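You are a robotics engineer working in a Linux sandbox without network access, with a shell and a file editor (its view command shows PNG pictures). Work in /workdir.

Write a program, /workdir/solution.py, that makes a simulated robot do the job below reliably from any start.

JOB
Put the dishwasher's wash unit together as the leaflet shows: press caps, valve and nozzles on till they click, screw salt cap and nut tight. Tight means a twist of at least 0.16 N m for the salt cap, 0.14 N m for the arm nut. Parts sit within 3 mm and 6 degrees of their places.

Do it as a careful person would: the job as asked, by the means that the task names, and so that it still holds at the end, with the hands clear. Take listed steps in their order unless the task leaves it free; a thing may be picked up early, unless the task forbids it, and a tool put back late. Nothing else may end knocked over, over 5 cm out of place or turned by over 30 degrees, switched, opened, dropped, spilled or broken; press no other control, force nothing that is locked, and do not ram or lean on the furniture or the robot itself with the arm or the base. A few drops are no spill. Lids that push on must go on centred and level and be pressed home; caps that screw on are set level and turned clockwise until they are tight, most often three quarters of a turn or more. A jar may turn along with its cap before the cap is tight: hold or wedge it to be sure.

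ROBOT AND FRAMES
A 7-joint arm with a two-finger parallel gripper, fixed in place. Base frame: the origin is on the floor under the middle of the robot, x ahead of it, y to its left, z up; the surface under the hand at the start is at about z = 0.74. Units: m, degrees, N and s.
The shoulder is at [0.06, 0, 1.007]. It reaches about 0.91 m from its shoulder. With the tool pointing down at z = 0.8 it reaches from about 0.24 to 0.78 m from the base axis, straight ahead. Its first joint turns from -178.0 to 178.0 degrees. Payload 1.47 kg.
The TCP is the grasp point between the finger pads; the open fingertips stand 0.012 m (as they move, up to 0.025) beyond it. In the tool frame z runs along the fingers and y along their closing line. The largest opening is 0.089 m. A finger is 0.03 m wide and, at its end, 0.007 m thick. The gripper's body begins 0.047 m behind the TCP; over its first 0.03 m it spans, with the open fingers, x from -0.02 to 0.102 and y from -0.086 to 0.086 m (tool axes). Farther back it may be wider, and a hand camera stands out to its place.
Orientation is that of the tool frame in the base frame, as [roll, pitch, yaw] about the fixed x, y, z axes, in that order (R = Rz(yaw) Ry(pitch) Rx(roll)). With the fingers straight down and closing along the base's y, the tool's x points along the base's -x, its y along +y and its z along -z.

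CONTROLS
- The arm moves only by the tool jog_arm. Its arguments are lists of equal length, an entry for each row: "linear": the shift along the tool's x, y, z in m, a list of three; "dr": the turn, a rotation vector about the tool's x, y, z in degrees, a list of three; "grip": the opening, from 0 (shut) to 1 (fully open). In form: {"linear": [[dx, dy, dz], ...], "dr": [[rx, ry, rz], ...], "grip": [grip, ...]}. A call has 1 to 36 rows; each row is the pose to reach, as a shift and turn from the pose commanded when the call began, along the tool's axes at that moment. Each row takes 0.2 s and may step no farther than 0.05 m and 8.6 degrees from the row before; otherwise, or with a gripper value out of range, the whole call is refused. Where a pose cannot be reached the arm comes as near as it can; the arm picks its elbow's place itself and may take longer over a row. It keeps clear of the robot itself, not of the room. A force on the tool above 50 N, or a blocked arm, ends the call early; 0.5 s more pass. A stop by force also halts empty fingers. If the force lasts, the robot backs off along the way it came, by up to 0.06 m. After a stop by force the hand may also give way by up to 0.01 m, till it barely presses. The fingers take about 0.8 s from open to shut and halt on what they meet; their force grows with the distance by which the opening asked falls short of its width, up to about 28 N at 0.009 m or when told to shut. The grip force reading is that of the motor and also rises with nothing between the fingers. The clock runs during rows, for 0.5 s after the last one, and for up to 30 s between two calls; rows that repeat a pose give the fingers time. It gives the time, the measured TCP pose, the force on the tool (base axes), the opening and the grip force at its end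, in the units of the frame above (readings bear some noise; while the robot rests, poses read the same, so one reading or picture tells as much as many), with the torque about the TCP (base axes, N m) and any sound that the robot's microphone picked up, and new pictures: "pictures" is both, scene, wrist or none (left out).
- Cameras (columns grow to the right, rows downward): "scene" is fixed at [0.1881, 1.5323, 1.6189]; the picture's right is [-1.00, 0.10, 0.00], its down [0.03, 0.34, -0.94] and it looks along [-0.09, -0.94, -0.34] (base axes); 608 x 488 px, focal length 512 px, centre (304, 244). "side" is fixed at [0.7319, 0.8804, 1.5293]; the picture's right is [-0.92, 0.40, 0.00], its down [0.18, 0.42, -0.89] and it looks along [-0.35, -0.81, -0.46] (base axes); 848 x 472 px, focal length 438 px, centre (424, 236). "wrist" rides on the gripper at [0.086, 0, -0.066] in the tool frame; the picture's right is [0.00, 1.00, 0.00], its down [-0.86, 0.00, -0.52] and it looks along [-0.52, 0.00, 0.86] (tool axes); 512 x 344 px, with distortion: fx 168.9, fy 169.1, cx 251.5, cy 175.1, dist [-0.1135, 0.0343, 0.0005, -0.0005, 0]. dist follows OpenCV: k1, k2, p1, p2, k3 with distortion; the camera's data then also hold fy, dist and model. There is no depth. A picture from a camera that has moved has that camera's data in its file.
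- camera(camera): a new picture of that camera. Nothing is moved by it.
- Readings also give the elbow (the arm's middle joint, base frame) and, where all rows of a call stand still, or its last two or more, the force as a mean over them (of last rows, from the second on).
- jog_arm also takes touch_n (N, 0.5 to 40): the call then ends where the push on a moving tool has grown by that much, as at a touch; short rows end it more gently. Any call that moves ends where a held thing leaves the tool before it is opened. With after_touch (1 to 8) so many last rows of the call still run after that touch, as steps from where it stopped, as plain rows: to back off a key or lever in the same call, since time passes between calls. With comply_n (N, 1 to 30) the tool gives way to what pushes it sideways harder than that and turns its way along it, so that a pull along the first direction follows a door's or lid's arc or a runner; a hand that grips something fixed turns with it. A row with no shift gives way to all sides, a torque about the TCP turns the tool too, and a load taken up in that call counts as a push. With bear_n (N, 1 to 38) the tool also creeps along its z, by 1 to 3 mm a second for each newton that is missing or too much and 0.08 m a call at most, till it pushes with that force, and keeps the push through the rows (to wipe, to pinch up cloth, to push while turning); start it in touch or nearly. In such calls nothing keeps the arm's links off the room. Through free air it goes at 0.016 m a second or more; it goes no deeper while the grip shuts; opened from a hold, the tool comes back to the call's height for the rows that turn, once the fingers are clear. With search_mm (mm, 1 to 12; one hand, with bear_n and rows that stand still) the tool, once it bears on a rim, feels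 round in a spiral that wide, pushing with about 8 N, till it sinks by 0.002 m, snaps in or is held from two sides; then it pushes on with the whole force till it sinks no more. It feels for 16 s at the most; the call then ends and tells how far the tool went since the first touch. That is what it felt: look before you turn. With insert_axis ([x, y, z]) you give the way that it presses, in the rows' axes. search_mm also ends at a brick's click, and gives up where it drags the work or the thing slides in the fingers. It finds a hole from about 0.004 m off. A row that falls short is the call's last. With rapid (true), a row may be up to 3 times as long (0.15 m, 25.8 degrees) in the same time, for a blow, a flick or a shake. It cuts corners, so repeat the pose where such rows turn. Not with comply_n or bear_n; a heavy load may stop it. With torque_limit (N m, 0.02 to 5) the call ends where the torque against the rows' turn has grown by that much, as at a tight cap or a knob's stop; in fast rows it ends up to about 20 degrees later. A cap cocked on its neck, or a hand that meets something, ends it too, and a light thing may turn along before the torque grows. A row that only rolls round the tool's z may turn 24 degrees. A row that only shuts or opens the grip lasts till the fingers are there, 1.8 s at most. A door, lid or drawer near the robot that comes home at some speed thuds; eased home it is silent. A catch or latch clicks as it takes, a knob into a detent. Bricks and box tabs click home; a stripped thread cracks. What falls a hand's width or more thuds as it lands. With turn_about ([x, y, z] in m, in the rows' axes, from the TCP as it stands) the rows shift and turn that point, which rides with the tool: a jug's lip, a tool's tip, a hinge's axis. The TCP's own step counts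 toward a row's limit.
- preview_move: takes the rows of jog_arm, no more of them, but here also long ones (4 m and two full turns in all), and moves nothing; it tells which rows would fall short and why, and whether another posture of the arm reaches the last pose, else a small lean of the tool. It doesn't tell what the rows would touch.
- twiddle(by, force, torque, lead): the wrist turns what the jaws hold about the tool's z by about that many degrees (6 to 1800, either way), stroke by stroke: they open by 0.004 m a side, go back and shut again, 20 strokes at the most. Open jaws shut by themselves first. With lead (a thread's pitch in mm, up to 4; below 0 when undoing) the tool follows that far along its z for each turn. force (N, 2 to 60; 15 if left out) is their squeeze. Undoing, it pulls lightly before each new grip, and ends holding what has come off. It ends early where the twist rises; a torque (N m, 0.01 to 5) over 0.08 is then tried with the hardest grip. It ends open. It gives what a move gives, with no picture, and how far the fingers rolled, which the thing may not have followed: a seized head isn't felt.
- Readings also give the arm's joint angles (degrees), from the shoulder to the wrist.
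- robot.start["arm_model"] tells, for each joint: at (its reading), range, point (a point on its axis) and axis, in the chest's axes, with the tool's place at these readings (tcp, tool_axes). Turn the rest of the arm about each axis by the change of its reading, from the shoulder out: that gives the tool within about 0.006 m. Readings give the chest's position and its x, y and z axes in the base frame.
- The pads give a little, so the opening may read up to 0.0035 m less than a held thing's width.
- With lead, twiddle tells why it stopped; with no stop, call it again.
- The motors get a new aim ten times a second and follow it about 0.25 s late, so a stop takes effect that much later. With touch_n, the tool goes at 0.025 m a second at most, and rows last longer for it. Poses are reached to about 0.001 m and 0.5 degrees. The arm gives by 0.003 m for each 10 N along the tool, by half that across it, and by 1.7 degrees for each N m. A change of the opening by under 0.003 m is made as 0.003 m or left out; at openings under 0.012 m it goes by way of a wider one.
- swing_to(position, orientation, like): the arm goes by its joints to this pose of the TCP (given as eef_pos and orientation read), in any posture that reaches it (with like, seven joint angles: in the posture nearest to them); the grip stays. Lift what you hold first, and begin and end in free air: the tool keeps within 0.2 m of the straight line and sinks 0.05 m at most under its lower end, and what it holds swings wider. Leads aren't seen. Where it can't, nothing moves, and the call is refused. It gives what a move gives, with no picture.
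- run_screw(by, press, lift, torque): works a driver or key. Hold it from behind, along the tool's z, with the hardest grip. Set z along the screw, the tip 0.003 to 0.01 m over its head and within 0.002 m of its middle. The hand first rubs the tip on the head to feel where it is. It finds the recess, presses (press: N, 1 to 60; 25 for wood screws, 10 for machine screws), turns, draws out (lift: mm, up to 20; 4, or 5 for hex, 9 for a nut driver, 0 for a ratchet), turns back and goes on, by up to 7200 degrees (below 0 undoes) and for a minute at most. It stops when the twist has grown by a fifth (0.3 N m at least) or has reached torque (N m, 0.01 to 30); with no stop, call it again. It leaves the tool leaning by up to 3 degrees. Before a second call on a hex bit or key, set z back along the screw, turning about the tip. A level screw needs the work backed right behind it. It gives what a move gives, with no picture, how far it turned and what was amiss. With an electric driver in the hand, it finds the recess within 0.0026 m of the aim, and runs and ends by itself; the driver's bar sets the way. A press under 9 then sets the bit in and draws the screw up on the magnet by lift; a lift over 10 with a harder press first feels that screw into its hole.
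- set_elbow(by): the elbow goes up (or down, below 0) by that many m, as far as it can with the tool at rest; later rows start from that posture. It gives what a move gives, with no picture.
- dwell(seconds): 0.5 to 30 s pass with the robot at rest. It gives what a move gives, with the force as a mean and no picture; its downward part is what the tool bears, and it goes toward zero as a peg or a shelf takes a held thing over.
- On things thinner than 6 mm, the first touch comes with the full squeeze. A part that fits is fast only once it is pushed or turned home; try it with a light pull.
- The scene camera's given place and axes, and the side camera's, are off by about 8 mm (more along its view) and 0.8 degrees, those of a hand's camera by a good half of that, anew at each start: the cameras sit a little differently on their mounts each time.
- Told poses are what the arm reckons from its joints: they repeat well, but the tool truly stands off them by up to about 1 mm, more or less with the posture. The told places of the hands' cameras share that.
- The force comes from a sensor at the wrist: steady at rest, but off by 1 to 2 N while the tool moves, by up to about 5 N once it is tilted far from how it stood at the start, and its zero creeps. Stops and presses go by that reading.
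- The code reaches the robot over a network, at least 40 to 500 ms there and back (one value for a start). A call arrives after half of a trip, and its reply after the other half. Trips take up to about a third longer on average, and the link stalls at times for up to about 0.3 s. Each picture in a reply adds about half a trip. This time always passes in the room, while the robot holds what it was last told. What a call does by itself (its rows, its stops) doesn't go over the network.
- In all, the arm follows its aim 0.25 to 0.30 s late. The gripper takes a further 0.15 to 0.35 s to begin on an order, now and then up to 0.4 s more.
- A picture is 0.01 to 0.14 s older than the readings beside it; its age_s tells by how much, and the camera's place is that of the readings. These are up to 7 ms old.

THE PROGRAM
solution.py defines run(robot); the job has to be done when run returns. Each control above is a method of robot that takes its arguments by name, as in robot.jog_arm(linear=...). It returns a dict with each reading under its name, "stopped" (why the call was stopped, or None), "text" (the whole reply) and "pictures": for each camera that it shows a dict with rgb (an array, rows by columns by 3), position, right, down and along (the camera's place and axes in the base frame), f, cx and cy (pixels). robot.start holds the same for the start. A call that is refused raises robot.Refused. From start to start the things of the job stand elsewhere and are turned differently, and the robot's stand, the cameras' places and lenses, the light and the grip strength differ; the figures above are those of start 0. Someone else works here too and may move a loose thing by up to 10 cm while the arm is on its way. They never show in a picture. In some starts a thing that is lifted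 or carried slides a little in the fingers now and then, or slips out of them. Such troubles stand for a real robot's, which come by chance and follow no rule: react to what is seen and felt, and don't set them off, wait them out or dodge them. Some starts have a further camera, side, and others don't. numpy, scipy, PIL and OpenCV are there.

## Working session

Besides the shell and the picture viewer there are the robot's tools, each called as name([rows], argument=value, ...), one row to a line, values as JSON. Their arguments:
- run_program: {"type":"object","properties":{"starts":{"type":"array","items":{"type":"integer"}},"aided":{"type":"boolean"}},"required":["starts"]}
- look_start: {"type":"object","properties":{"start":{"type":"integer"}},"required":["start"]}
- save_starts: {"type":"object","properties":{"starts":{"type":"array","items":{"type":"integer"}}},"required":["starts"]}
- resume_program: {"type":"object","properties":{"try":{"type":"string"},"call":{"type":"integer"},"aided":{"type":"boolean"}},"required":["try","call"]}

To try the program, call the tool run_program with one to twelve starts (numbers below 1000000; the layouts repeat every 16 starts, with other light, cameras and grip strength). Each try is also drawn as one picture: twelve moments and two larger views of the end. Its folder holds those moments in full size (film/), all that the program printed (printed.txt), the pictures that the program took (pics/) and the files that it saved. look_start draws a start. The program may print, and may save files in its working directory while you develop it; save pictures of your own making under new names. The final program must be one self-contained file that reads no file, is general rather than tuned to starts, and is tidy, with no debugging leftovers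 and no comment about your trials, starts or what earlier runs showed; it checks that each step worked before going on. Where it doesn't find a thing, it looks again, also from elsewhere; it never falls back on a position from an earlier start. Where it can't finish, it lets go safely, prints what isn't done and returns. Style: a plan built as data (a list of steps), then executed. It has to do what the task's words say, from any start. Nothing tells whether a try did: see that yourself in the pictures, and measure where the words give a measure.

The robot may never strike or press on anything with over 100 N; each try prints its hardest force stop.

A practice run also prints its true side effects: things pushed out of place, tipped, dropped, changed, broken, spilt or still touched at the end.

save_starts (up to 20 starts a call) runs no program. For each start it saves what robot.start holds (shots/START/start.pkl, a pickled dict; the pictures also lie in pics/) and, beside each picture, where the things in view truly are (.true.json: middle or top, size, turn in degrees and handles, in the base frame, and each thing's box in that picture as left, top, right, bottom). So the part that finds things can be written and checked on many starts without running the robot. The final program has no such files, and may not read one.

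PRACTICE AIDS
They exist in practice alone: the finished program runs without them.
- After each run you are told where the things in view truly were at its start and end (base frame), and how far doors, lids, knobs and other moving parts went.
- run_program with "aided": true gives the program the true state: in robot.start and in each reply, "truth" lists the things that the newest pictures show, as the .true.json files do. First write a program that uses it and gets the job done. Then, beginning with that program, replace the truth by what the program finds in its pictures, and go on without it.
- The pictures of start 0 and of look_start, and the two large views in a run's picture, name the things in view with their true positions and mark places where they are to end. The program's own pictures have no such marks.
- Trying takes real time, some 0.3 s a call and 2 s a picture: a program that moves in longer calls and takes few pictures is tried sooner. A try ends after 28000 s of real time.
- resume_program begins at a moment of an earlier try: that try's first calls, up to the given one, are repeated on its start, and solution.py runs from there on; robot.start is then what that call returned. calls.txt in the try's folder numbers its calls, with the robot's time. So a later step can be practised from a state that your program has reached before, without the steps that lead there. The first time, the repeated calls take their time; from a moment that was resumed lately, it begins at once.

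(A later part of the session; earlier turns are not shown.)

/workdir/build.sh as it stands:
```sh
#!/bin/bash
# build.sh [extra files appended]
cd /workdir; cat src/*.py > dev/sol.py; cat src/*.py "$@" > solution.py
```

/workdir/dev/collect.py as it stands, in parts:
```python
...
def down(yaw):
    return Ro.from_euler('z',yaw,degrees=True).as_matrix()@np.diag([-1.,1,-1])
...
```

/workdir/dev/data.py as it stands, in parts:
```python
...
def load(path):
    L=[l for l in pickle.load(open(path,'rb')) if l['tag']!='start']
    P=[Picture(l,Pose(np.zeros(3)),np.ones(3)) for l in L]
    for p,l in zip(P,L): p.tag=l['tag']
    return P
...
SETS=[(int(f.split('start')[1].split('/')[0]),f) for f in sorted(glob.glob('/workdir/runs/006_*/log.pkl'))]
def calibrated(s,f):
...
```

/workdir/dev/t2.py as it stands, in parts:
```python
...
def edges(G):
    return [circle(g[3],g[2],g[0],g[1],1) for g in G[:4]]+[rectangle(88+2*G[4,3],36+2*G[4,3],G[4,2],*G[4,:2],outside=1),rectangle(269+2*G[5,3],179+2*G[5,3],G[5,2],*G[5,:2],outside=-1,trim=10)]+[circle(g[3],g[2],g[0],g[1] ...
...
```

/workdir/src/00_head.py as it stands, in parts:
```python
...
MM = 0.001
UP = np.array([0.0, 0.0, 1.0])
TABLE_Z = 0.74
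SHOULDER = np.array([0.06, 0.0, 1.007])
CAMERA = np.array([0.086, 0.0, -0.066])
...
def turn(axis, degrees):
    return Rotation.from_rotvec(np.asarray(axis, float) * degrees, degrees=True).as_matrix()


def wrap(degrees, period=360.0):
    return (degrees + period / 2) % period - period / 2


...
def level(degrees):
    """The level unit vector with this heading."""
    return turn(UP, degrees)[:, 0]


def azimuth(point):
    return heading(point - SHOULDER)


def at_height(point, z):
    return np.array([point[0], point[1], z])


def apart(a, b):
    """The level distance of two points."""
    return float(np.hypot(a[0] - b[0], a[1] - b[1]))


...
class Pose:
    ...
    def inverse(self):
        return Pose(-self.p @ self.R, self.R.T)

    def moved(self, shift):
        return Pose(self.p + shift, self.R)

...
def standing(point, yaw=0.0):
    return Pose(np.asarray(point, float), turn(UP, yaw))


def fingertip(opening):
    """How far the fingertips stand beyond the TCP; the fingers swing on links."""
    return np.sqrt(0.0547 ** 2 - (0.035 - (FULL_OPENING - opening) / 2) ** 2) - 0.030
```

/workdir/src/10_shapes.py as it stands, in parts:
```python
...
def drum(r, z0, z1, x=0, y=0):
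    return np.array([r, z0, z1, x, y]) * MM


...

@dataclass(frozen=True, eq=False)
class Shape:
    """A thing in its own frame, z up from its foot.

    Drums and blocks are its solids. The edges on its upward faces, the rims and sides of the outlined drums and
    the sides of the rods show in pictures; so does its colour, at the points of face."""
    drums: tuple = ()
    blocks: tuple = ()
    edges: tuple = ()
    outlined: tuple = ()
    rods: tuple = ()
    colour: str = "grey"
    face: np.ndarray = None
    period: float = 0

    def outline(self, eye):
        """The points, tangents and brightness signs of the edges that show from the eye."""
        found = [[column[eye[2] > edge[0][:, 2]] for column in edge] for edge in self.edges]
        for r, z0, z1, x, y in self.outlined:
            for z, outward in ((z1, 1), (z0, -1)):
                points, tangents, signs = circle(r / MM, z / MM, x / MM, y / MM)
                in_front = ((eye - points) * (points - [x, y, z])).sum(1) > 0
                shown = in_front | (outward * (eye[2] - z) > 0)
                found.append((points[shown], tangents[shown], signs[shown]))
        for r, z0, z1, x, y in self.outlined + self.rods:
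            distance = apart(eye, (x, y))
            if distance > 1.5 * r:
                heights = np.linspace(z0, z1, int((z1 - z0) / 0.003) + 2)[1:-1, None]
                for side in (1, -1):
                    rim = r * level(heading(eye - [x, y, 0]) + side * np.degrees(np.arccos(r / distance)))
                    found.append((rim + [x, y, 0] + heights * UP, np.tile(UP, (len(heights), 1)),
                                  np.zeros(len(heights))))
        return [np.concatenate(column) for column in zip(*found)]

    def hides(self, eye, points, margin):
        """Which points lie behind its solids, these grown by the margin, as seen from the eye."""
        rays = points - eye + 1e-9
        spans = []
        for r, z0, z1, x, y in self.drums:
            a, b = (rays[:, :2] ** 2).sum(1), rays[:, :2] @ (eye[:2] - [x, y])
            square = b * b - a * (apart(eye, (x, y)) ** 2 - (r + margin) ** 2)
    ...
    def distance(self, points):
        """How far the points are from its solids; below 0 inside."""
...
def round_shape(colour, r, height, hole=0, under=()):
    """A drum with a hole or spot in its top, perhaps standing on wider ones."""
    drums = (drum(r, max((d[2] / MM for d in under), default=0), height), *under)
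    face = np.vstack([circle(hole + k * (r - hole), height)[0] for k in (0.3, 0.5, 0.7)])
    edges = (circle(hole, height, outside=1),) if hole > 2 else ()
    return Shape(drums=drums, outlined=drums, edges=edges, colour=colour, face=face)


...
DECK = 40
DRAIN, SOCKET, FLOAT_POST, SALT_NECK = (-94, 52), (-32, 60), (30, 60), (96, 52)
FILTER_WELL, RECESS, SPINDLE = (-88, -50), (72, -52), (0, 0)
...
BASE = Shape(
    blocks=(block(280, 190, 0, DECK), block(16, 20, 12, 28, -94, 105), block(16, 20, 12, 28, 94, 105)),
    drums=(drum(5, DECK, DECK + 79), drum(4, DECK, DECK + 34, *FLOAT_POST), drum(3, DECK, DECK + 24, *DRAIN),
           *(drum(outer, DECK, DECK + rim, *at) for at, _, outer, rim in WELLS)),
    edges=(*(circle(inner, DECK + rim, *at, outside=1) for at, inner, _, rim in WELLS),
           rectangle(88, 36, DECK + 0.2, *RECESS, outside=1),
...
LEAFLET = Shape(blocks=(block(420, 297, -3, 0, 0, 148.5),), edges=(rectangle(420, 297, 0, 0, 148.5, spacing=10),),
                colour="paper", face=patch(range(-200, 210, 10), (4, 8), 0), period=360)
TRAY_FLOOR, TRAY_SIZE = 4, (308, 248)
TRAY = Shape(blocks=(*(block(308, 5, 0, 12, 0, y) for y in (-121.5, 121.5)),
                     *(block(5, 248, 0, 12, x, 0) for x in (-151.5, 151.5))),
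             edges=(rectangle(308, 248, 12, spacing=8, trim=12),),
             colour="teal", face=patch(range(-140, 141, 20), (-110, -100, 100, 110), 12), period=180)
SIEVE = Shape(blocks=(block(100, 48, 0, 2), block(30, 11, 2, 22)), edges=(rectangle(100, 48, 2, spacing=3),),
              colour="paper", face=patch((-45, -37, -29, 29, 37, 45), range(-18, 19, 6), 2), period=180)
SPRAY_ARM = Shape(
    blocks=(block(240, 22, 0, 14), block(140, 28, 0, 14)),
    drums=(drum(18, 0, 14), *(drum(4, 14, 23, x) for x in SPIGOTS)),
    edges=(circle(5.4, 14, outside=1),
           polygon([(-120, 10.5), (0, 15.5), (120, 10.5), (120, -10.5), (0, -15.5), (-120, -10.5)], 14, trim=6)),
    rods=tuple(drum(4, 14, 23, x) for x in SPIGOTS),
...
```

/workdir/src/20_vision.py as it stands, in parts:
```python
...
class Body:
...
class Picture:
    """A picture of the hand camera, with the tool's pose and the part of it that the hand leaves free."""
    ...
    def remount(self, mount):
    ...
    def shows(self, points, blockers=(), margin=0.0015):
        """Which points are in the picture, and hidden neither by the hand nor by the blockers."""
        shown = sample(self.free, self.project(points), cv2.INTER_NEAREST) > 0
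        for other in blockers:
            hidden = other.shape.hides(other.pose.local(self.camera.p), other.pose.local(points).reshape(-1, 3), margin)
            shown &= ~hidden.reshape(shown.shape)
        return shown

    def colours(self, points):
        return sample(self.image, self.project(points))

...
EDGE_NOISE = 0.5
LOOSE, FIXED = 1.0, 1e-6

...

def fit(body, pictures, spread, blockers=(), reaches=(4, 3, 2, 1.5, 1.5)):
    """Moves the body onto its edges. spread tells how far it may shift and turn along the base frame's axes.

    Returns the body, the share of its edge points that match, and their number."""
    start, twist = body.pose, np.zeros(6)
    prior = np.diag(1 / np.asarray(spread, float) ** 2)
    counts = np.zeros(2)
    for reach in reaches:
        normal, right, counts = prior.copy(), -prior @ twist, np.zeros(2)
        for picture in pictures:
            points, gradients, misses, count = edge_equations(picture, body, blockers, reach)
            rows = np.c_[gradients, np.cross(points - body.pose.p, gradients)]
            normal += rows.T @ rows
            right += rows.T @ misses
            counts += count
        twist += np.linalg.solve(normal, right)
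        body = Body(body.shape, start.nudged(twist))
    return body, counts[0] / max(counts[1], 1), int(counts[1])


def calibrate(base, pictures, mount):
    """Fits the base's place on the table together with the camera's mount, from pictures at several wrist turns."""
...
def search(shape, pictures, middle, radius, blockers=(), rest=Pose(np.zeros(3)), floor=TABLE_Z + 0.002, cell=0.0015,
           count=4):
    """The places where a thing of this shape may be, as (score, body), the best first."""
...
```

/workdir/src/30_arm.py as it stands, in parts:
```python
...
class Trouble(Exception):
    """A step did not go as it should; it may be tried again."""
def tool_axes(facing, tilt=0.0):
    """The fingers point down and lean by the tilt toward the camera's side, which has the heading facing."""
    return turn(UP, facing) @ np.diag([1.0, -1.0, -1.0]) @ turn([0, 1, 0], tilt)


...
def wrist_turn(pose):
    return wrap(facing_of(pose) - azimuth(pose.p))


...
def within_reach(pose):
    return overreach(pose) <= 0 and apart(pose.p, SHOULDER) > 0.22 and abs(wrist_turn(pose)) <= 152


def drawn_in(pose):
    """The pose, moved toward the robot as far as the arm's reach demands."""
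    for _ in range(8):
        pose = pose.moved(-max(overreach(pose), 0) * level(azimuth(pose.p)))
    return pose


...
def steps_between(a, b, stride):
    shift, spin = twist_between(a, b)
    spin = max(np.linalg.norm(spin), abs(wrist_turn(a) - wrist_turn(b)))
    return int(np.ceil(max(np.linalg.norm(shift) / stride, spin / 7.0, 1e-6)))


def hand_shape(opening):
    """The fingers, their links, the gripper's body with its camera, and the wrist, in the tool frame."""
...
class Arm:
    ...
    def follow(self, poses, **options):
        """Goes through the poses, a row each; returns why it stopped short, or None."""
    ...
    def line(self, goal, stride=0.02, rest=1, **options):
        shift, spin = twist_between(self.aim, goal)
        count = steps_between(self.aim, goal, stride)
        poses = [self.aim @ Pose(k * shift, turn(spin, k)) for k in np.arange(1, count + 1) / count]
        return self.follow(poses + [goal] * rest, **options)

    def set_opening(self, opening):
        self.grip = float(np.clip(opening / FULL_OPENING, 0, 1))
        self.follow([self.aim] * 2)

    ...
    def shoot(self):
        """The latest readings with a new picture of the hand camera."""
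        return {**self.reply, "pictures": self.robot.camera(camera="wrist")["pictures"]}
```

```bash
cd /workdir; python - <<'E'
s=open('src/20_vision.py').read()
s=s.replace('''def fit(body, pictures, spread, blockers=(), reaches=(4, 3, 2, 1.5, 1.5)):
    """Moves the body onto its edges. spread tells how far it may shift and turn along the base frame's axes.
''','''def fit(body, pictures, spread, blockers=(), axes=np.eye(3), reaches=(4, 3, 2, 1.5, 1.5)):
    """Moves the body onto its edges. spread tells how far it may shift along the axes and turn about them.
''').replace('''    prior = np.diag(1 / np.asarray(spread, float) ** 2)
    counts''','''    both = np.kron(np.eye(2), axes)
    prior = both @ np.diag(1 / np.asarray(spread, float) ** 2) @ both.T
    counts''').replace("LOOSE, FIXED = 1.0, 1e-6","LOOSE, FIXED = 1.0, 1e-5")
open('src/20_vision.py','w').write(s)
s=open('src/10_shapes.py').read()
a=s.index('@dataclass(frozen=True, eq=False)\nclass Kind')
s=s[:a]+'''@dataclass(frozen=True, eq=False)
class Kind:
    """A kind of part: its shape, its top, how far below the top the fingers reach, and its width across y and x."""
    shape: Shape
    top: float
    hold: float
    widths: tuple


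KINDS = {
    "salt strainer": Kind(round_shape("green", 16, 26, hole=13.5), 26, 10, (32,)),
    "float": Kind(round_shape("white", 13, 20, hole=4.4), 20, 15, (26,)),
    "drain rotor": Kind(round_shape("yellow", 7, 25, hole=3.3, under=(drum(18, 0, 2),)), 25, 11, (14,)),
    "salt cap": Kind(round_shape("black", 25.5, 31), 31, 20, (51,)),
    "float cap": Kind(round_shape("green", 8, 15), 15, 11, (16,)),
    "drain cover": Kind(round_shape("white", 28, 31), 31, 20, (56,)),
    "fine filter": Kind(round_shape("grey", 26.5, 32, hole=23.5), 32, 16, (53,)),
    "check valve": Kind(round_shape("red", 8, 26, hole=3.3), 26, 14, (16,)),
    "sump sieve": Kind(SIEVE, 22, 15, (11, 30)),
    "coarse filter": Kind(round_shape("blue", 7, 46, under=(drum(22.5, 0, 30),)), 46, 12, (14,)),
    "feed tower": Kind(round_shape("black", 15, 42, hole=5.7), 42, 16, (30,)),
    "bearing ring": Kind(round_shape("red", 13, 10, hole=5.5), 10, 8, (26,)),
    "spray arm": Kind(SPRAY_ARM, 14, 11, (36,)),
    "arm nut": Kind(round_shape("grey", 14, 18), 18, 13, (28,)),
    "blue nozzle": Kind(round_shape("blue", 8, 18, hole=1.5), 18, 13, (16,)),
    "orange nozzle": Kind(round_shape("orange", 8, 18, hole=1.5), 18, 13, (16,)),
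}


# -------------------------------------------------------------------------------------------------------- the plan

@dataclass(frozen=True)
class Step:
    """A part, its place on the base, and the heights over the deck at which its foot meets its guide and ends."""
    part: str
    at: tuple
    entry: float
    foot: float
    fastening: str = "lay"
    torque: float = 0.0


PLAN = [
    Step("salt strainer", SALT_NECK, entry=13, foot=0),
    Step("float", FLOAT_POST, entry=34, foot=0),
    Step("drain rotor", DRAIN, entry=24, foot=0),
    Step("salt cap", SALT_NECK, entry=26, foot=0, fastening="screw", torque=0.16),
    Step("float cap", FLOAT_POST, entry=34, foot=22, fastening="press"),
    Step("drain cover", DRAIN, entry=25, foot=0, fastening="press"),
    Step("fine filter", FILTER_WELL, entry=12, foot=0),
    Step("check valve", SOCKET, entry=8, foot=0, fastening="press"),
    Step("sump sieve", RECESS, entry=4, foot=0),
    Step("coarse filter", FILTER_WELL, entry=32, foot=2),
    Step("feed tower", SPINDLE, entry=79, foot=0),
    Step("bearing ring", SPINDLE, entry=79, foot=42),
    Step("spray arm", SPINDLE, entry=79, foot=52),
    Step("arm nut", SPINDLE, entry=79, foot=66, fastening="screw", torque=0.14),
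    *(Step("blue nozzle", (x, 0), entry=75, foot=66, fastening="press") for x in (-45, 45, -77, 77)),
    *(Step("orange nozzle", (x, 0), entry=75, foot=66, fastening="press") for x in (-109, 109)),
]
'''
open('src/10_shapes.py','w').write(s)
E
cat > src/40_bench.py <<'E'


# ------------------------------------------------------------------------------------------- what is on the table

@dataclass(eq=False)
class Part:
    name: str
    body: Body = None
    step: Step = None

    @property
    def kind(self):
        return KINDS[self.name]


@dataclass(frozen=True, eq=False)
class Grasp:
    """The tool's pose in the frame of the part, and the part's width between the fingers."""
    tool: Pose
    width: float


def grasp_of(kind, side, tilt, shift, hold):
    """A grasp with the camera to this side of the part; the fingers' middle misses the part's axis by the shift."""
    width = kind.widths[side % 180 // 90] * MM
    axes = tool_axes(side, tilt)
    tips = level(side) * shift + UP * (kind.top - hold + 15 * np.sin(np.radians(tilt))) * MM
    return Grasp(Pose(tips - fingertip(width) * axes[:, 2], axes), width)


class Bench:
    """The things on the table as far as they are known, and the room that they leave for the hand."""

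    def __init__(self):
        self.base = self.leaflet = None
        self.trays = []
        self.parts = [Part(step.part) for step in PLAN]

    def fixtures(self):
        return [body for body in (self.base, self.leaflet, *self.trays) if body]

    def bodies(self, without=None):
        return self.fixtures() + [part.body for part in self.parts if part.body and part is not without]

    def floor_at(self, point):
        on_tray = any((abs(tray.pose.local(point)[:2]) < np.array(TRAY_SIZE) * MM / 2).all() for tray in self.trays)
        return TABLE_Z + on_tray * TRAY_FLOOR * MM

    def room(self, without=None):
        return Room(self.bodies(without))


class Room:
    """Tells how far the hand stays from some bodies."""

    def __init__(self, bodies):
        self.points = np.vstack([np.zeros((0, 3))] + [body.pose(body.shape.skin) for body in bodies])

    def clearance(self, tool, hand, load=None):
        """The gap that the hand leaves at this pose; the load is a body in the tool's frame."""
        offsets = self.points - tool.p
        near = (offsets[:, 2] > -0.09) & (np.hypot(offsets[:, 0], offsets[:, 1]) < 0.2 + np.maximum(offsets[:, 2], 0))
        local = offsets[near] @ tool.R
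        gap = hand.distance(local).min(initial=0.05)
        return min(gap, load.shape.distance(load.pose.local(local)).min(initial=0.05)) if load else gap

    def shaft(self, tool, hand, rise):
        """The gap that the hand leaves on its way straight down to this pose."""
        return min(self.clearance(tool.moved(k * rise * UP), hand) for k in (0, 0.3, 0.6, 1))

    def route(self, start, goal, hand, load=None):
        """Rows from start to goal: up, round the robot as low as is safe, and down."""
        wanted = min(0.015, self.clearance(start, hand, load), self.clearance(goal, hand, load)) - 0.001
        lowest = max(start.p[2], goal.p[2], 0.86 if apart(start.p, goal.p) > 0.12 else 0)
        best = (-np.inf, None)
        for inward in (0, 0.06, 0.12):
            for height in lowest + np.array([0, 0.02, 0.04, 0.07, 0.11]):
                corners = [drawn_in(Pose(at_height(pose.p, height), pose.R)).moved(-inward * level(azimuth(pose.p)))
                           for pose in (start, goal)]
                rows = [pose for a, b in zip([start, *corners], [*corners, goal])
                        for pose in arc(a, b, steps_between(a, b, 0.03))]
                rows = [drawn_in(pose) for pose in rows[:-1]] + [goal]
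                gap = min(self.clearance(pose, hand, load) for pose in rows)
                if gap >= wanted:
                    return rows
                best = max(best, (gap, rows), key=lambda entry: entry[0])
        if best[0] < min(wanted, 0.002):
            raise Trouble("there is no free way for the hand")
        return best[1]


def best_of(options, gap_of, enough=0.005, least=0.0008):
    """Of (cost, option) pairs, the option that best weighs its cost (mm) against its gap; None if none has room."""
    best, best_worth = None, -np.inf
    for cost, option in sorted(options, key=lambda entry: entry[0]):
        if enough / MM - cost <= best_worth:
            break
        gap = gap_of(option)
        if gap >= least and min(gap, enough) / MM - cost > best_worth:
            best, best_worth = option, min(gap, enough) / MM - cost
    return best
E
cat > src/50_looking.py <<'E'


# --------------------------------------------------------------------------------------------------------- looking

FOUND = 0.5
LEAFLET_REST = Pose(np.zeros(3), turn([1, 0, 0], 60))
ON_FLOOR = (0.01, 0.01, 0.0005, FIXED, FIXED, 0.1)


class Looker:
    """Moves the hand about and keeps the bench's record in line with the pictures."""

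    def __init__(self, robot):
        self.arm = Arm(robot)
        self.bench = Bench()
        self.mount = Pose(np.zeros(3))
        self.white = np.ones(3)
        self.held = None
        self.load = None

    def picture(self):
        return Picture(self.arm.shoot(), self.mount, self.white)

    def travel(self, goal):
        rows = self.bench.room(self.held).route(self.arm.aim, goal, hand_shape(self.arm.opening), self.load)
        stop = self.arm.follow(rows + [goal])
        if stop:
            raise Trouble(f"the arm was stopped on its way: {stop}")

    def view_from(self, eye, tilt=0, facing=None):
        """Takes a picture with the camera at about this place."""
        room, hand = self.bench.room(self.held), hand_shape(self.arm.opening)
        outward = azimuth(eye)
        liked = 0 if facing is None else wrap(facing - outward)
        options = []
        for roll in {liked, *range(-120, 121, 40)}:
            for lean in range(tilt, 46, 8):
                for rise in (0, 0.02, 0.05, 0.1):
                    axes = tool_axes(outward + roll, lean)
                    wished = Pose(eye + rise * UP - axes @ CAMERA, axes)
                    pose = drawn_in(wished).moved(-0.001 * level(outward))
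                    cost = abs(roll - liked) / 40 + (lean - tilt) / 8 + 100 * rise + 200 * apart(pose.p, wished.p)
                    if within_reach(pose):
                        options.append((cost, pose))
        pose = best_of(options, lambda pose: room.clearance(pose, hand, self.load), enough=0.02, least=0.012)
        if pose is None:
            raise Trouble("there is no room for a look")
        self.travel(pose)
        return self.picture()

    def view_afar(self, bearing):
        return self.view_from(at_height(SHOULDER + 0.55 * level(bearing), 1.13), tilt=25)

    def view_around(self, middle):
        """Four pictures that cover a tray's worth of the table."""
        axes = turn(UP, azimuth(middle))
        return [self.view_from(at_height(middle + axes @ (out, side, 0), 0.99), tilt=20)
                for out, side in ((-0.07, -0.08), (0.08, -0.08), (0.08, 0.08), (-0.07, 0.08))]

    def find_base(self):
        """Looks to both sides of the hand till the base shows; returns the pictures."""
        first, pictures = azimuth(self.arm.pose.p), []
        for swings in ((0,), (30,), (-30,), (60,), (-60,), (15, -15), (90, 45), (-45, -90)):
            pictures += [self.view_afar(np.clip(first + swing, -150, 150)) for swing in swings]
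            found = search(BASE, pictures, SHOULDER + 0.3 * level(first), 0.7, floor=TABLE_Z, cell=0.004, count=3)
            if found and found[0][0] > FOUND:
                self.bench.base = found[0][1]
                return pictures
        raise Trouble("the base was not found")

    def survey(self):
        """Finds the base, calibrates the camera on it, and finds the leaflet, the trays and the parts."""
        bench = self.bench
        self.arm.line(Pose(at_height(self.arm.pose.p, 1.1), self.arm.pose.R))
        self.find_base()
        middle = bench.base.pose.p
        side = 1 if azimuth(self.arm.pose.p) < azimuth(middle) else -1
        far = [self.view_afar(azimuth(middle) + side * swing) for swing in (-40, -20, 0, 20, 40)]
        bench.base, self.mount, _ = calibrate(bench.base, far, self.mount)
        self.balance_white(far)
        leaflets = search(LEAFLET, far, middle, 0.6, [bench.base], rest=LEAFLET_REST, floor=TABLE_Z, cell=0.004)
        bench.leaflet = leaflets[0][1] if leaflets and leaflets[0][0] > 0.3 else None
        near = [self.view_from(at_height(middle + CAMERA[0] * level(facing), 0.985), facing=facing)
                for facing in azimuth(middle) + np.array([-135, -45, 45, 135])]
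        for picture in near:
            picture.remount(self.mount)
        bench.base, self.mount, match = calibrate(bench.base, far + near, self.mount)
        if match < 0.7:
            raise Trouble("the camera could not be calibrated on the base")
        self.balance_white(far + near)
        trays = search(TRAY, far + near, middle, 0.7, bench.fixtures(), floor=TABLE_Z, cell=0.004, count=4)
        for score, tray in trays:
            if score > 0.4 and all(apart(tray.pose.p, other.pose.p) > 0.24 for other in bench.trays):
                bench.trays.append(tray)
        found = []
        for tray in bench.trays:
            pictures = self.view_around(tray.pose.p)
            tray.pose = fit(tray, pictures, ON_FLOOR, [bench.base])[0].pose
            found += self.sightings(pictures + near, tray.pose.p, 0.27)
        self.record(found)

    def balance_white(self, pictures):
        """Takes the base's grey deck as the measure of neutral."""
        face = self.bench.base.pose(BASE.face)
        white = np.median(np.vstack([picture.colours(face)[picture.shows(face)] for picture in pictures]), axis=0)
        self.white = white / white.mean()
        for picture in pictures:
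            picture.white = self.white

    def sightings(self, pictures, middle, radius):
        """Where the parts that are missing from the record may stand: (score, name, body)."""
        missing = [part.name for part in self.bench.parts if not part.body]
        return [(score, name, body) for name in dict.fromkeys(missing)
                for score, body in search(KINDS[name].shape, pictures, middle, radius, self.bench.fixtures(),
                                          count=3 + missing.count(name))]

    def record(self, sightings):
        """Gives the best sightings that overlap nothing known to the missing parts."""
        for score, name, body in sorted(sightings, key=lambda entry: -entry[0]):
            part = next((part for part in self.bench.parts if part.name == name and not part.body), None)
            body.pose = Pose(at_height(body.pose.p, self.bench.floor_at(body.pose.p)), body.pose.R)
            inside = body.shape.distance(body.pose.local(self.bench.room().points)).min(initial=1) < -0.003
            if part and score > FOUND and not inside:
                part.body = body
E
cat > dev/rec.py <<'E'


import pickle as _pk, time as _time
np.set_printoptions(precision=2, suppress=True, linewidth=200)
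_LOG = open('log.txt', 'w', buffering=1)
def log(*a): print(*a, file=_LOG)
class _Rec:
    def __init__(s, r):
        s._r = r; s.start = r.start; s.Refused = r.Refused; s.n = 0; s.pics = 0; s.last = r.start
    def __getattr__(s, name):
        f = getattr(s._r, name)
        def g(**kw):
            s.n += 1
            try: o = f(**kw)
            except s._r.Refused as e:
                log(f'  #{s.n} {name} REFUSED {e}'); raise
            if name == 'camera':
                _pk.dump({**s.last, 'pictures': o['pictures']}, open(f'p{s.n:04d}.pkl', 'wb')); log(f'  #{s.n} picture'); return o
            if name == 'preview_move': return o
            s.last = o
            opts = {k: (np.round(v, 2).tolist() if not isinstance(v, str) else v) for k, v in kw.items() if k not in ('linear', 'dr', 'grip')}
            known = ('time', 'eef_pos', 'orientation', 'wrist_force', 'wrist_torque', 'grip_width', 'grip_force', 'joint angles', 'elbow', 'chest', 'joints allow', 'mean force')
            extra = [l for l in o['text'].split('\n') if l.strip() and not l.startswith(known)]
            log(f"  #{s.n} t{o['time']:.0f} {name[:7]} {len(kw.get('grip', []))} {opts or ''} p{np.round(np.array(o['eef_pos'])*1e3,1).tolist()} F{np.round(o['wrist_force'],1).tolist()} Tz{o['wrist_torque'][2]:.2f} w{o['grip_width']*1e3:.1f}/{o['grip_force']:.0f} j3,7 {o['joint angles'][2]:.0f},{o['joint angles'][6]:.0f}", *extra)
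            return o
        return g
_run = run
def run(robot):
    t = _time.time(); r = _Rec(robot)
    try: _run(r)
    except Exception:
        import traceback; log(traceback.format_exc()); print(traceback.format_exc()[-600:])
    log('real', round(_time.time() - t), 'cpu', round(_time.process_time()), 'calls', r.n)
E
cat > dev/x1.py <<'E'


def run(robot):
    w = Looker(robot); arm, bench = w.arm, w.bench
    w.survey()
    _pk.dump((w.mount.p, w.mount.R, w.white), open('cal.pkl', 'wb'))
    log('base', bench.base.pose.p*1e3, bench.base.pose.yaw, 'leaflet', bench.leaflet.pose.p*1e3, 'trays', [(t.pose.p*1e3, t.pose.yaw) for t in bench.trays])
    for p in bench.parts: log(p.name, p.body and p.body.pose.p*1e3)
    for step in PLAN:
        part = next(p for p in bench.parts if p.name == step.part and not p.step); kind = part.kind
        log('=====', step)
        sides = (0,) if not kind.shape.period else (0, 180) if len(kind.widths) == 1 else (0, 90, 180, 270)
        def turns(pose):
            if kind.shape.period: return [pose]
            return [standing(pose.p, azimuth(pose.p)+k) for k in range(-150, 151, 15)]
        def seat_pose():
            if 'nozzle' in step.part:
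                a = next(p for p in bench.parts if p.name == 'spray arm').body.pose
                yaw = bench.base.pose.yaw + wrap(a.yaw - bench.base.pose.yaw, 180)
                return standing(bench.base.pose.p, yaw) @ Pose(np.array([*step.at, DECK+step.foot])*MM)
            return bench.base.pose @ Pose(np.array([*step.at, DECK+step.foot])*MM)
        pic = w.view_from(part.body.pose.p + UP*(0.11+kind.top*MM))
        b, q, n = fit(part.body, [pic], ON_FLOOR, bench.bodies(part)); log('nadir', (b.pose.p-part.body.pose.p)*1e3, q, n); part.body = b
        room = bench.room(part)
        def choose(pose, grasps):
            opts = [(c + abs(wrist_turn(t @ g.tool))/150, (t, g)) for c, g in grasps for t in pose if within_reach(t @ g.tool)]
            return best_of(opts, lambda o: room.shaft(o[0] @ o[1].tool, hand_shape(o[1].width+0.009), 0.04))
        grasps = [(tilt/2+shift_cost+(s % 180)/90, grasp_of(kind, s, tilt, shift*MM, kind.hold)) for s in sides for tilt in (0, 6, 12, 18, 24, 32, 40) for shift, shift_cost in ((0, 0), (6, 2), (-6, 2))]
        pose, g = choose(turns(part.body.pose), grasps)
        part.body = Body(kind.shape, pose); tool = pose @ g.tool
        log('grasp', wrist_turn(tool), 180-tool.lean, room.shaft(tool, hand_shape(g.width+.009), .04))
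        w.travel(drawn_in(tool.moved(UP*0.05))); arm.set_opening(g.width+0.009)
        arm.line(drawn_in(tool.moved(UP*(kind.hold*MM+0.004))))
        log('stop', arm.line(tool, touch_n=5), 'err', tool.local(arm.pose.p)*1e3)
        before = arm.pose
        arm.set_opening(0)
        inh = arm.pose.inverse() @ pose; log('in hand', inh.p*1e3, 'tool moved', before.local(arm.pose.p)*1e3)
        inh = Pose(inh.p*[1, 0, 1], inh.R)
        w.held, w.load = part, Body(kind.shape, inh)
        def in_hand(pic):
            b, q, n = fit(Body(kind.shape, pic.tool @ inh), [pic], [.003, .003, .003, .05, .05, .05], axes=pic.tool.R)
            d = pic.tool.inverse() @ b.pose
            log('  seen in hand', (d.p-inh.p)*1e3, Rotation.from_matrix(d.R @ inh.R.T).as_rotvec(degrees=True), round(q, 2), n)
        in_hand(w.picture())
        arm.line(drawn_in(tool.moved(UP*0.05)))
        seat = seat_pose(); room = bench.room(part)
        st, _ = choose([seat, seat @ standing([0, 0, 0], 180)] if kind.shape.period else turns(seat), [(0, g)])
        tool = st @ inh.inverse(); log('seat grasp', wrist_turn(tool), room.shaft(tool, hand_shape(g.width+.009), .04))
        w.travel(tool.moved(UP*(step.entry-step.foot+15)*MM))
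        pic = w.picture(); in_hand(pic)
        hb = Body(kind.shape, pic.tool @ inh)
        b, q, n = fit(bench.base, [pic], [.003, .003, .001, FIXED, FIXED, .02], [x for x in bench.bodies(part) if x is not bench.base]+[hb])
        old = seat_pose(); keep = bench.base; bench.base = b
        if 'nozzle' in step.part:
            sp = next(p for p in bench.parts if p.name == 'spray arm')
            x, q2, n2 = fit(sp.body, [pic], [.0005, .0005, .001, FIXED, FIXED, .05], [hb]+[p.body for p in bench.parts if p.step and p is not sp]); log('arm', (x.pose.p-sp.body.pose.p)*1e3, wrap(x.pose.yaw-b.pose.yaw, 180), q2, n2); sp.body = x
        d = seat_pose().p-old.p; log('base refit', d*1e3, wrap(b.pose.yaw-keep.pose.yaw), round(q, 2), n)
        tool = tool.moved(d); st = st.moved(d)
        def foot(): return (bench.base.pose.local((arm.pose @ inh).p)/MM - [*step.at, DECK]).round(2) if 'nozzle' not in step.part else (((arm.pose @ inh).p-st.p)/MM+[0, 0, step.foot]).round(2)
        arm.line(tool.moved(UP*(step.entry-step.foot+4)*MM)); log('over', foot())
        log('stop', arm.line(tool.moved(-UP*0.002), stride=0.003, touch_n=4), 'foot', foot())
        axis = (arm.aim.R.T @ -UP).round(4).tolist()
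        if foot()[2] > step.foot+2.5:
            arm.follow([arm.aim]*5, bear_n=10, search_mm=3, insert_axis=axis); log('searched', foot())
            if foot()[2] > step.foot+2.5 and step.fastening == 'lay':
                log('stop', arm.line(Pose(at_height(arm.pose.p, tool.p[2]-0.002), arm.aim.R), stride=0.003, touch_n=4), 'foot', foot())
        if step.fastening == 'press':
            for f in (15, 25, 36):
                arm.follow([arm.aim]*8, bear_n=f, insert_axis=axis); log('pressed', f, foot())
        in_hand(w.picture())
        if step.fastening == 'screw':
            if 180-arm.pose.lean > 2:
                arm.set_opening(g.width+0.009); arm.line(arm.aim.moved(UP*0.05))
                g = grasp_of(kind, 0, 0, 0, kind.hold); st, _ = choose(turns(st), [(0, g)]); t2 = st @ g.tool
                w.load = None; w.travel(t2.moved(UP*.04)); arm.line(t2.moved(UP*.003)); inh = g.tool.inverse()
            for k in range(3):
                arm.reply = robot.twiddle(by=720, force=20, torque=step.torque+0.08, lead=2.0); arm.aim = arm.pose; log('twiddled', foot())
                if 'twist' in arm.reply['text'] or arm.reply['stopped']: break
        arm.set_opening(g.width+0.009)
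        arm.line(drawn_in(arm.aim.moved(UP*0.06)))
        w.held = w.load = None; part.body = Body(kind.shape, st); part.step = step
        pics = [w.picture(), w.view_from(st.p+UP*(0.12+kind.top*MM))]
        b, q, n = fit(part.body, pics, [.003, .003, .003, FIXED, FIXED, .1]); log('check', (b.pose.p-st.p)*1e3, wrap(b.pose.yaw-st.yaw), round(q, 2), n)
    w.view_from(at_height(bench.base.pose.p, 1.05), tilt=20)
E
./build.sh dev/x1.py dev/rec.py; cd dev; cat > t9.py <<'E'
from data import *
for s,f in SETS:
    P,b=calibrated(s,f);F=[p for p in P if p.tag in('find','cal')]
    r=search(TRAY,F,b.pose.p,.7,[b],floor=TABLE_Z,cell=.004,count=4)
    print(s,[(round(float(q),2),(b.pose.p*1e3).round().tolist(),round(b.pose.yaw)) for q,b in r])
E
python t9.py
```

```text
0 [(0.92, [439.0, 162.0, 738.0], 8), (0.89, [445.0, -464.0, 738.0], 0), (0.56, [406.0, -464.0, 738.0], 0), (0.4, [519.0, 173.0, 740.0], 7)]
1 [(0.94, [100.0, 695.0, 739.0], 51), (0.89, [573.0, 198.0, 739.0], 45), (0.51, [150.0, 755.0, 740.0], 51), (0.39, [632.0, 256.0, 740.0], 44)]
13 [(0.96, [199.0, 640.0, 739.0], 51), (0.88, [678.0, 162.0, 738.0], 45), (0.5, [243.0, 694.0, 739.0], 50), (0.37, [245.0, 650.0, 740.0], 139)]
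6 [(0.9, [205.0, 654.0, 740.0], 52), (0.82, [643.0, 198.0, 739.0], 45), (0.39, [504.0, 362.0, 742.0], 43), (0.28, [711.0, 271.0, 737.0], 48)]
7 [(0.93, [235.0, 607.0, 739.0], 49), (0.88, [679.0, 162.0, 739.0], 45), (0.52, [284.0, 617.0, 739.0], 139), (0.48, [282.0, 663.0, 739.0], 49)]
9 [(0.93, [607.0, 233.0, 738.0], 45), (0.92, [140.0, 703.0, 738.0], 54), (0.49, [184.0, 766.0, 739.0], 55), (0.32, [649.0, 191.0, 738.0], 45)]
```

run_program(starts=[96])

```text
start 96: the program ran to its end; ended at 1062 s after 458 calls; force stops 0; side effects: none; picture: runs/007_start96/film.png
truly, at the start (base frame, m): wash unit base middle [0.498, -0.148, 0.8], turned 92.0 degrees; fine filter middle [0.33, 0.218, 0.76], turned -82.0 degrees; coarse filter middle [0.341, 0.133, 0.767], turned -82.0 degrees; sump sieve middle [0.531, 0.22, 0.755], turned -82.0 degrees; drain rotor middle [0.423, 0.236, 0.756], turned -82.0 degrees; float middle [0.435, 0.078, 0.754], turned -82.0 degrees; salt strainer middle [0.662, -0.522, 0.753], turned 114.0 degrees; feed tower middle [0.511, -0.464, 0.765], turned 85.0 degrees; bearing ring middle [0.47, -0.535, 0.749], turned -90.0 degrees; bare spray arm middle [0.445, -0.385, 0.755], turned 0.0 degrees; drain cover middle [0.434, 0.156, 0.759], turned -82.0 degrees; check valve middle [0.361, 0.065, 0.757], turned -82.0 degrees; float cap middle [0.518, 0.097, 0.751], turned -82.0 degrees; salt cap middle [0.545, -0.54, 0.759], turned -90.0 degrees; arm nut middle [0.41, -0.54, 0.753], turned -90.0 degrees; nozzle middle [0.399, -0.476, 0.753], turned 31.0 degrees
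truly, at the end (base frame, m): wash unit base middle [0.495, -0.148, 0.8], turned 93.0 degrees; fine filter middle [0.438, 0.013, 0.77], turned -31.0 degrees; coarse filter middle [0.56, -0.233, 0.803], turned -131.0 degrees; sump sieve middle [0.555, -0.074, 0.794], turned -87.0 degrees; drain rotor middle [0.458, -0.244, 0.792], turned -146.0 degrees; float middle [0.444, -0.12, 0.79], turned 6.0 degrees; salt strainer middle [0.449, -0.055, 0.793], turned 159.0 degrees; feed tower middle [0.505, -0.147, 0.801], turned 110.0 degrees; bearing ring middle [0.505, -0.147, 0.827], turned -60.0 degrees; bare spray arm middle [0.505, -0.147, 0.843], turned -77.0 degrees; drain cover middle [0.458, -0.244, 0.796], turned -133.0 degrees; check valve middle [0.446, -0.188, 0.796], turned 165.0 degrees; float cap middle [0.444, -0.12, 0.814], turned -122.0 degrees; salt cap middle [0.545, -0.54, 0.759], turned -90.0 degrees; arm nut middle [0.41, -0.54, 0.753], turned -90.0 degrees; nozzle middle [0.516, -0.26, 0.788], turned -79.0 degrees
```

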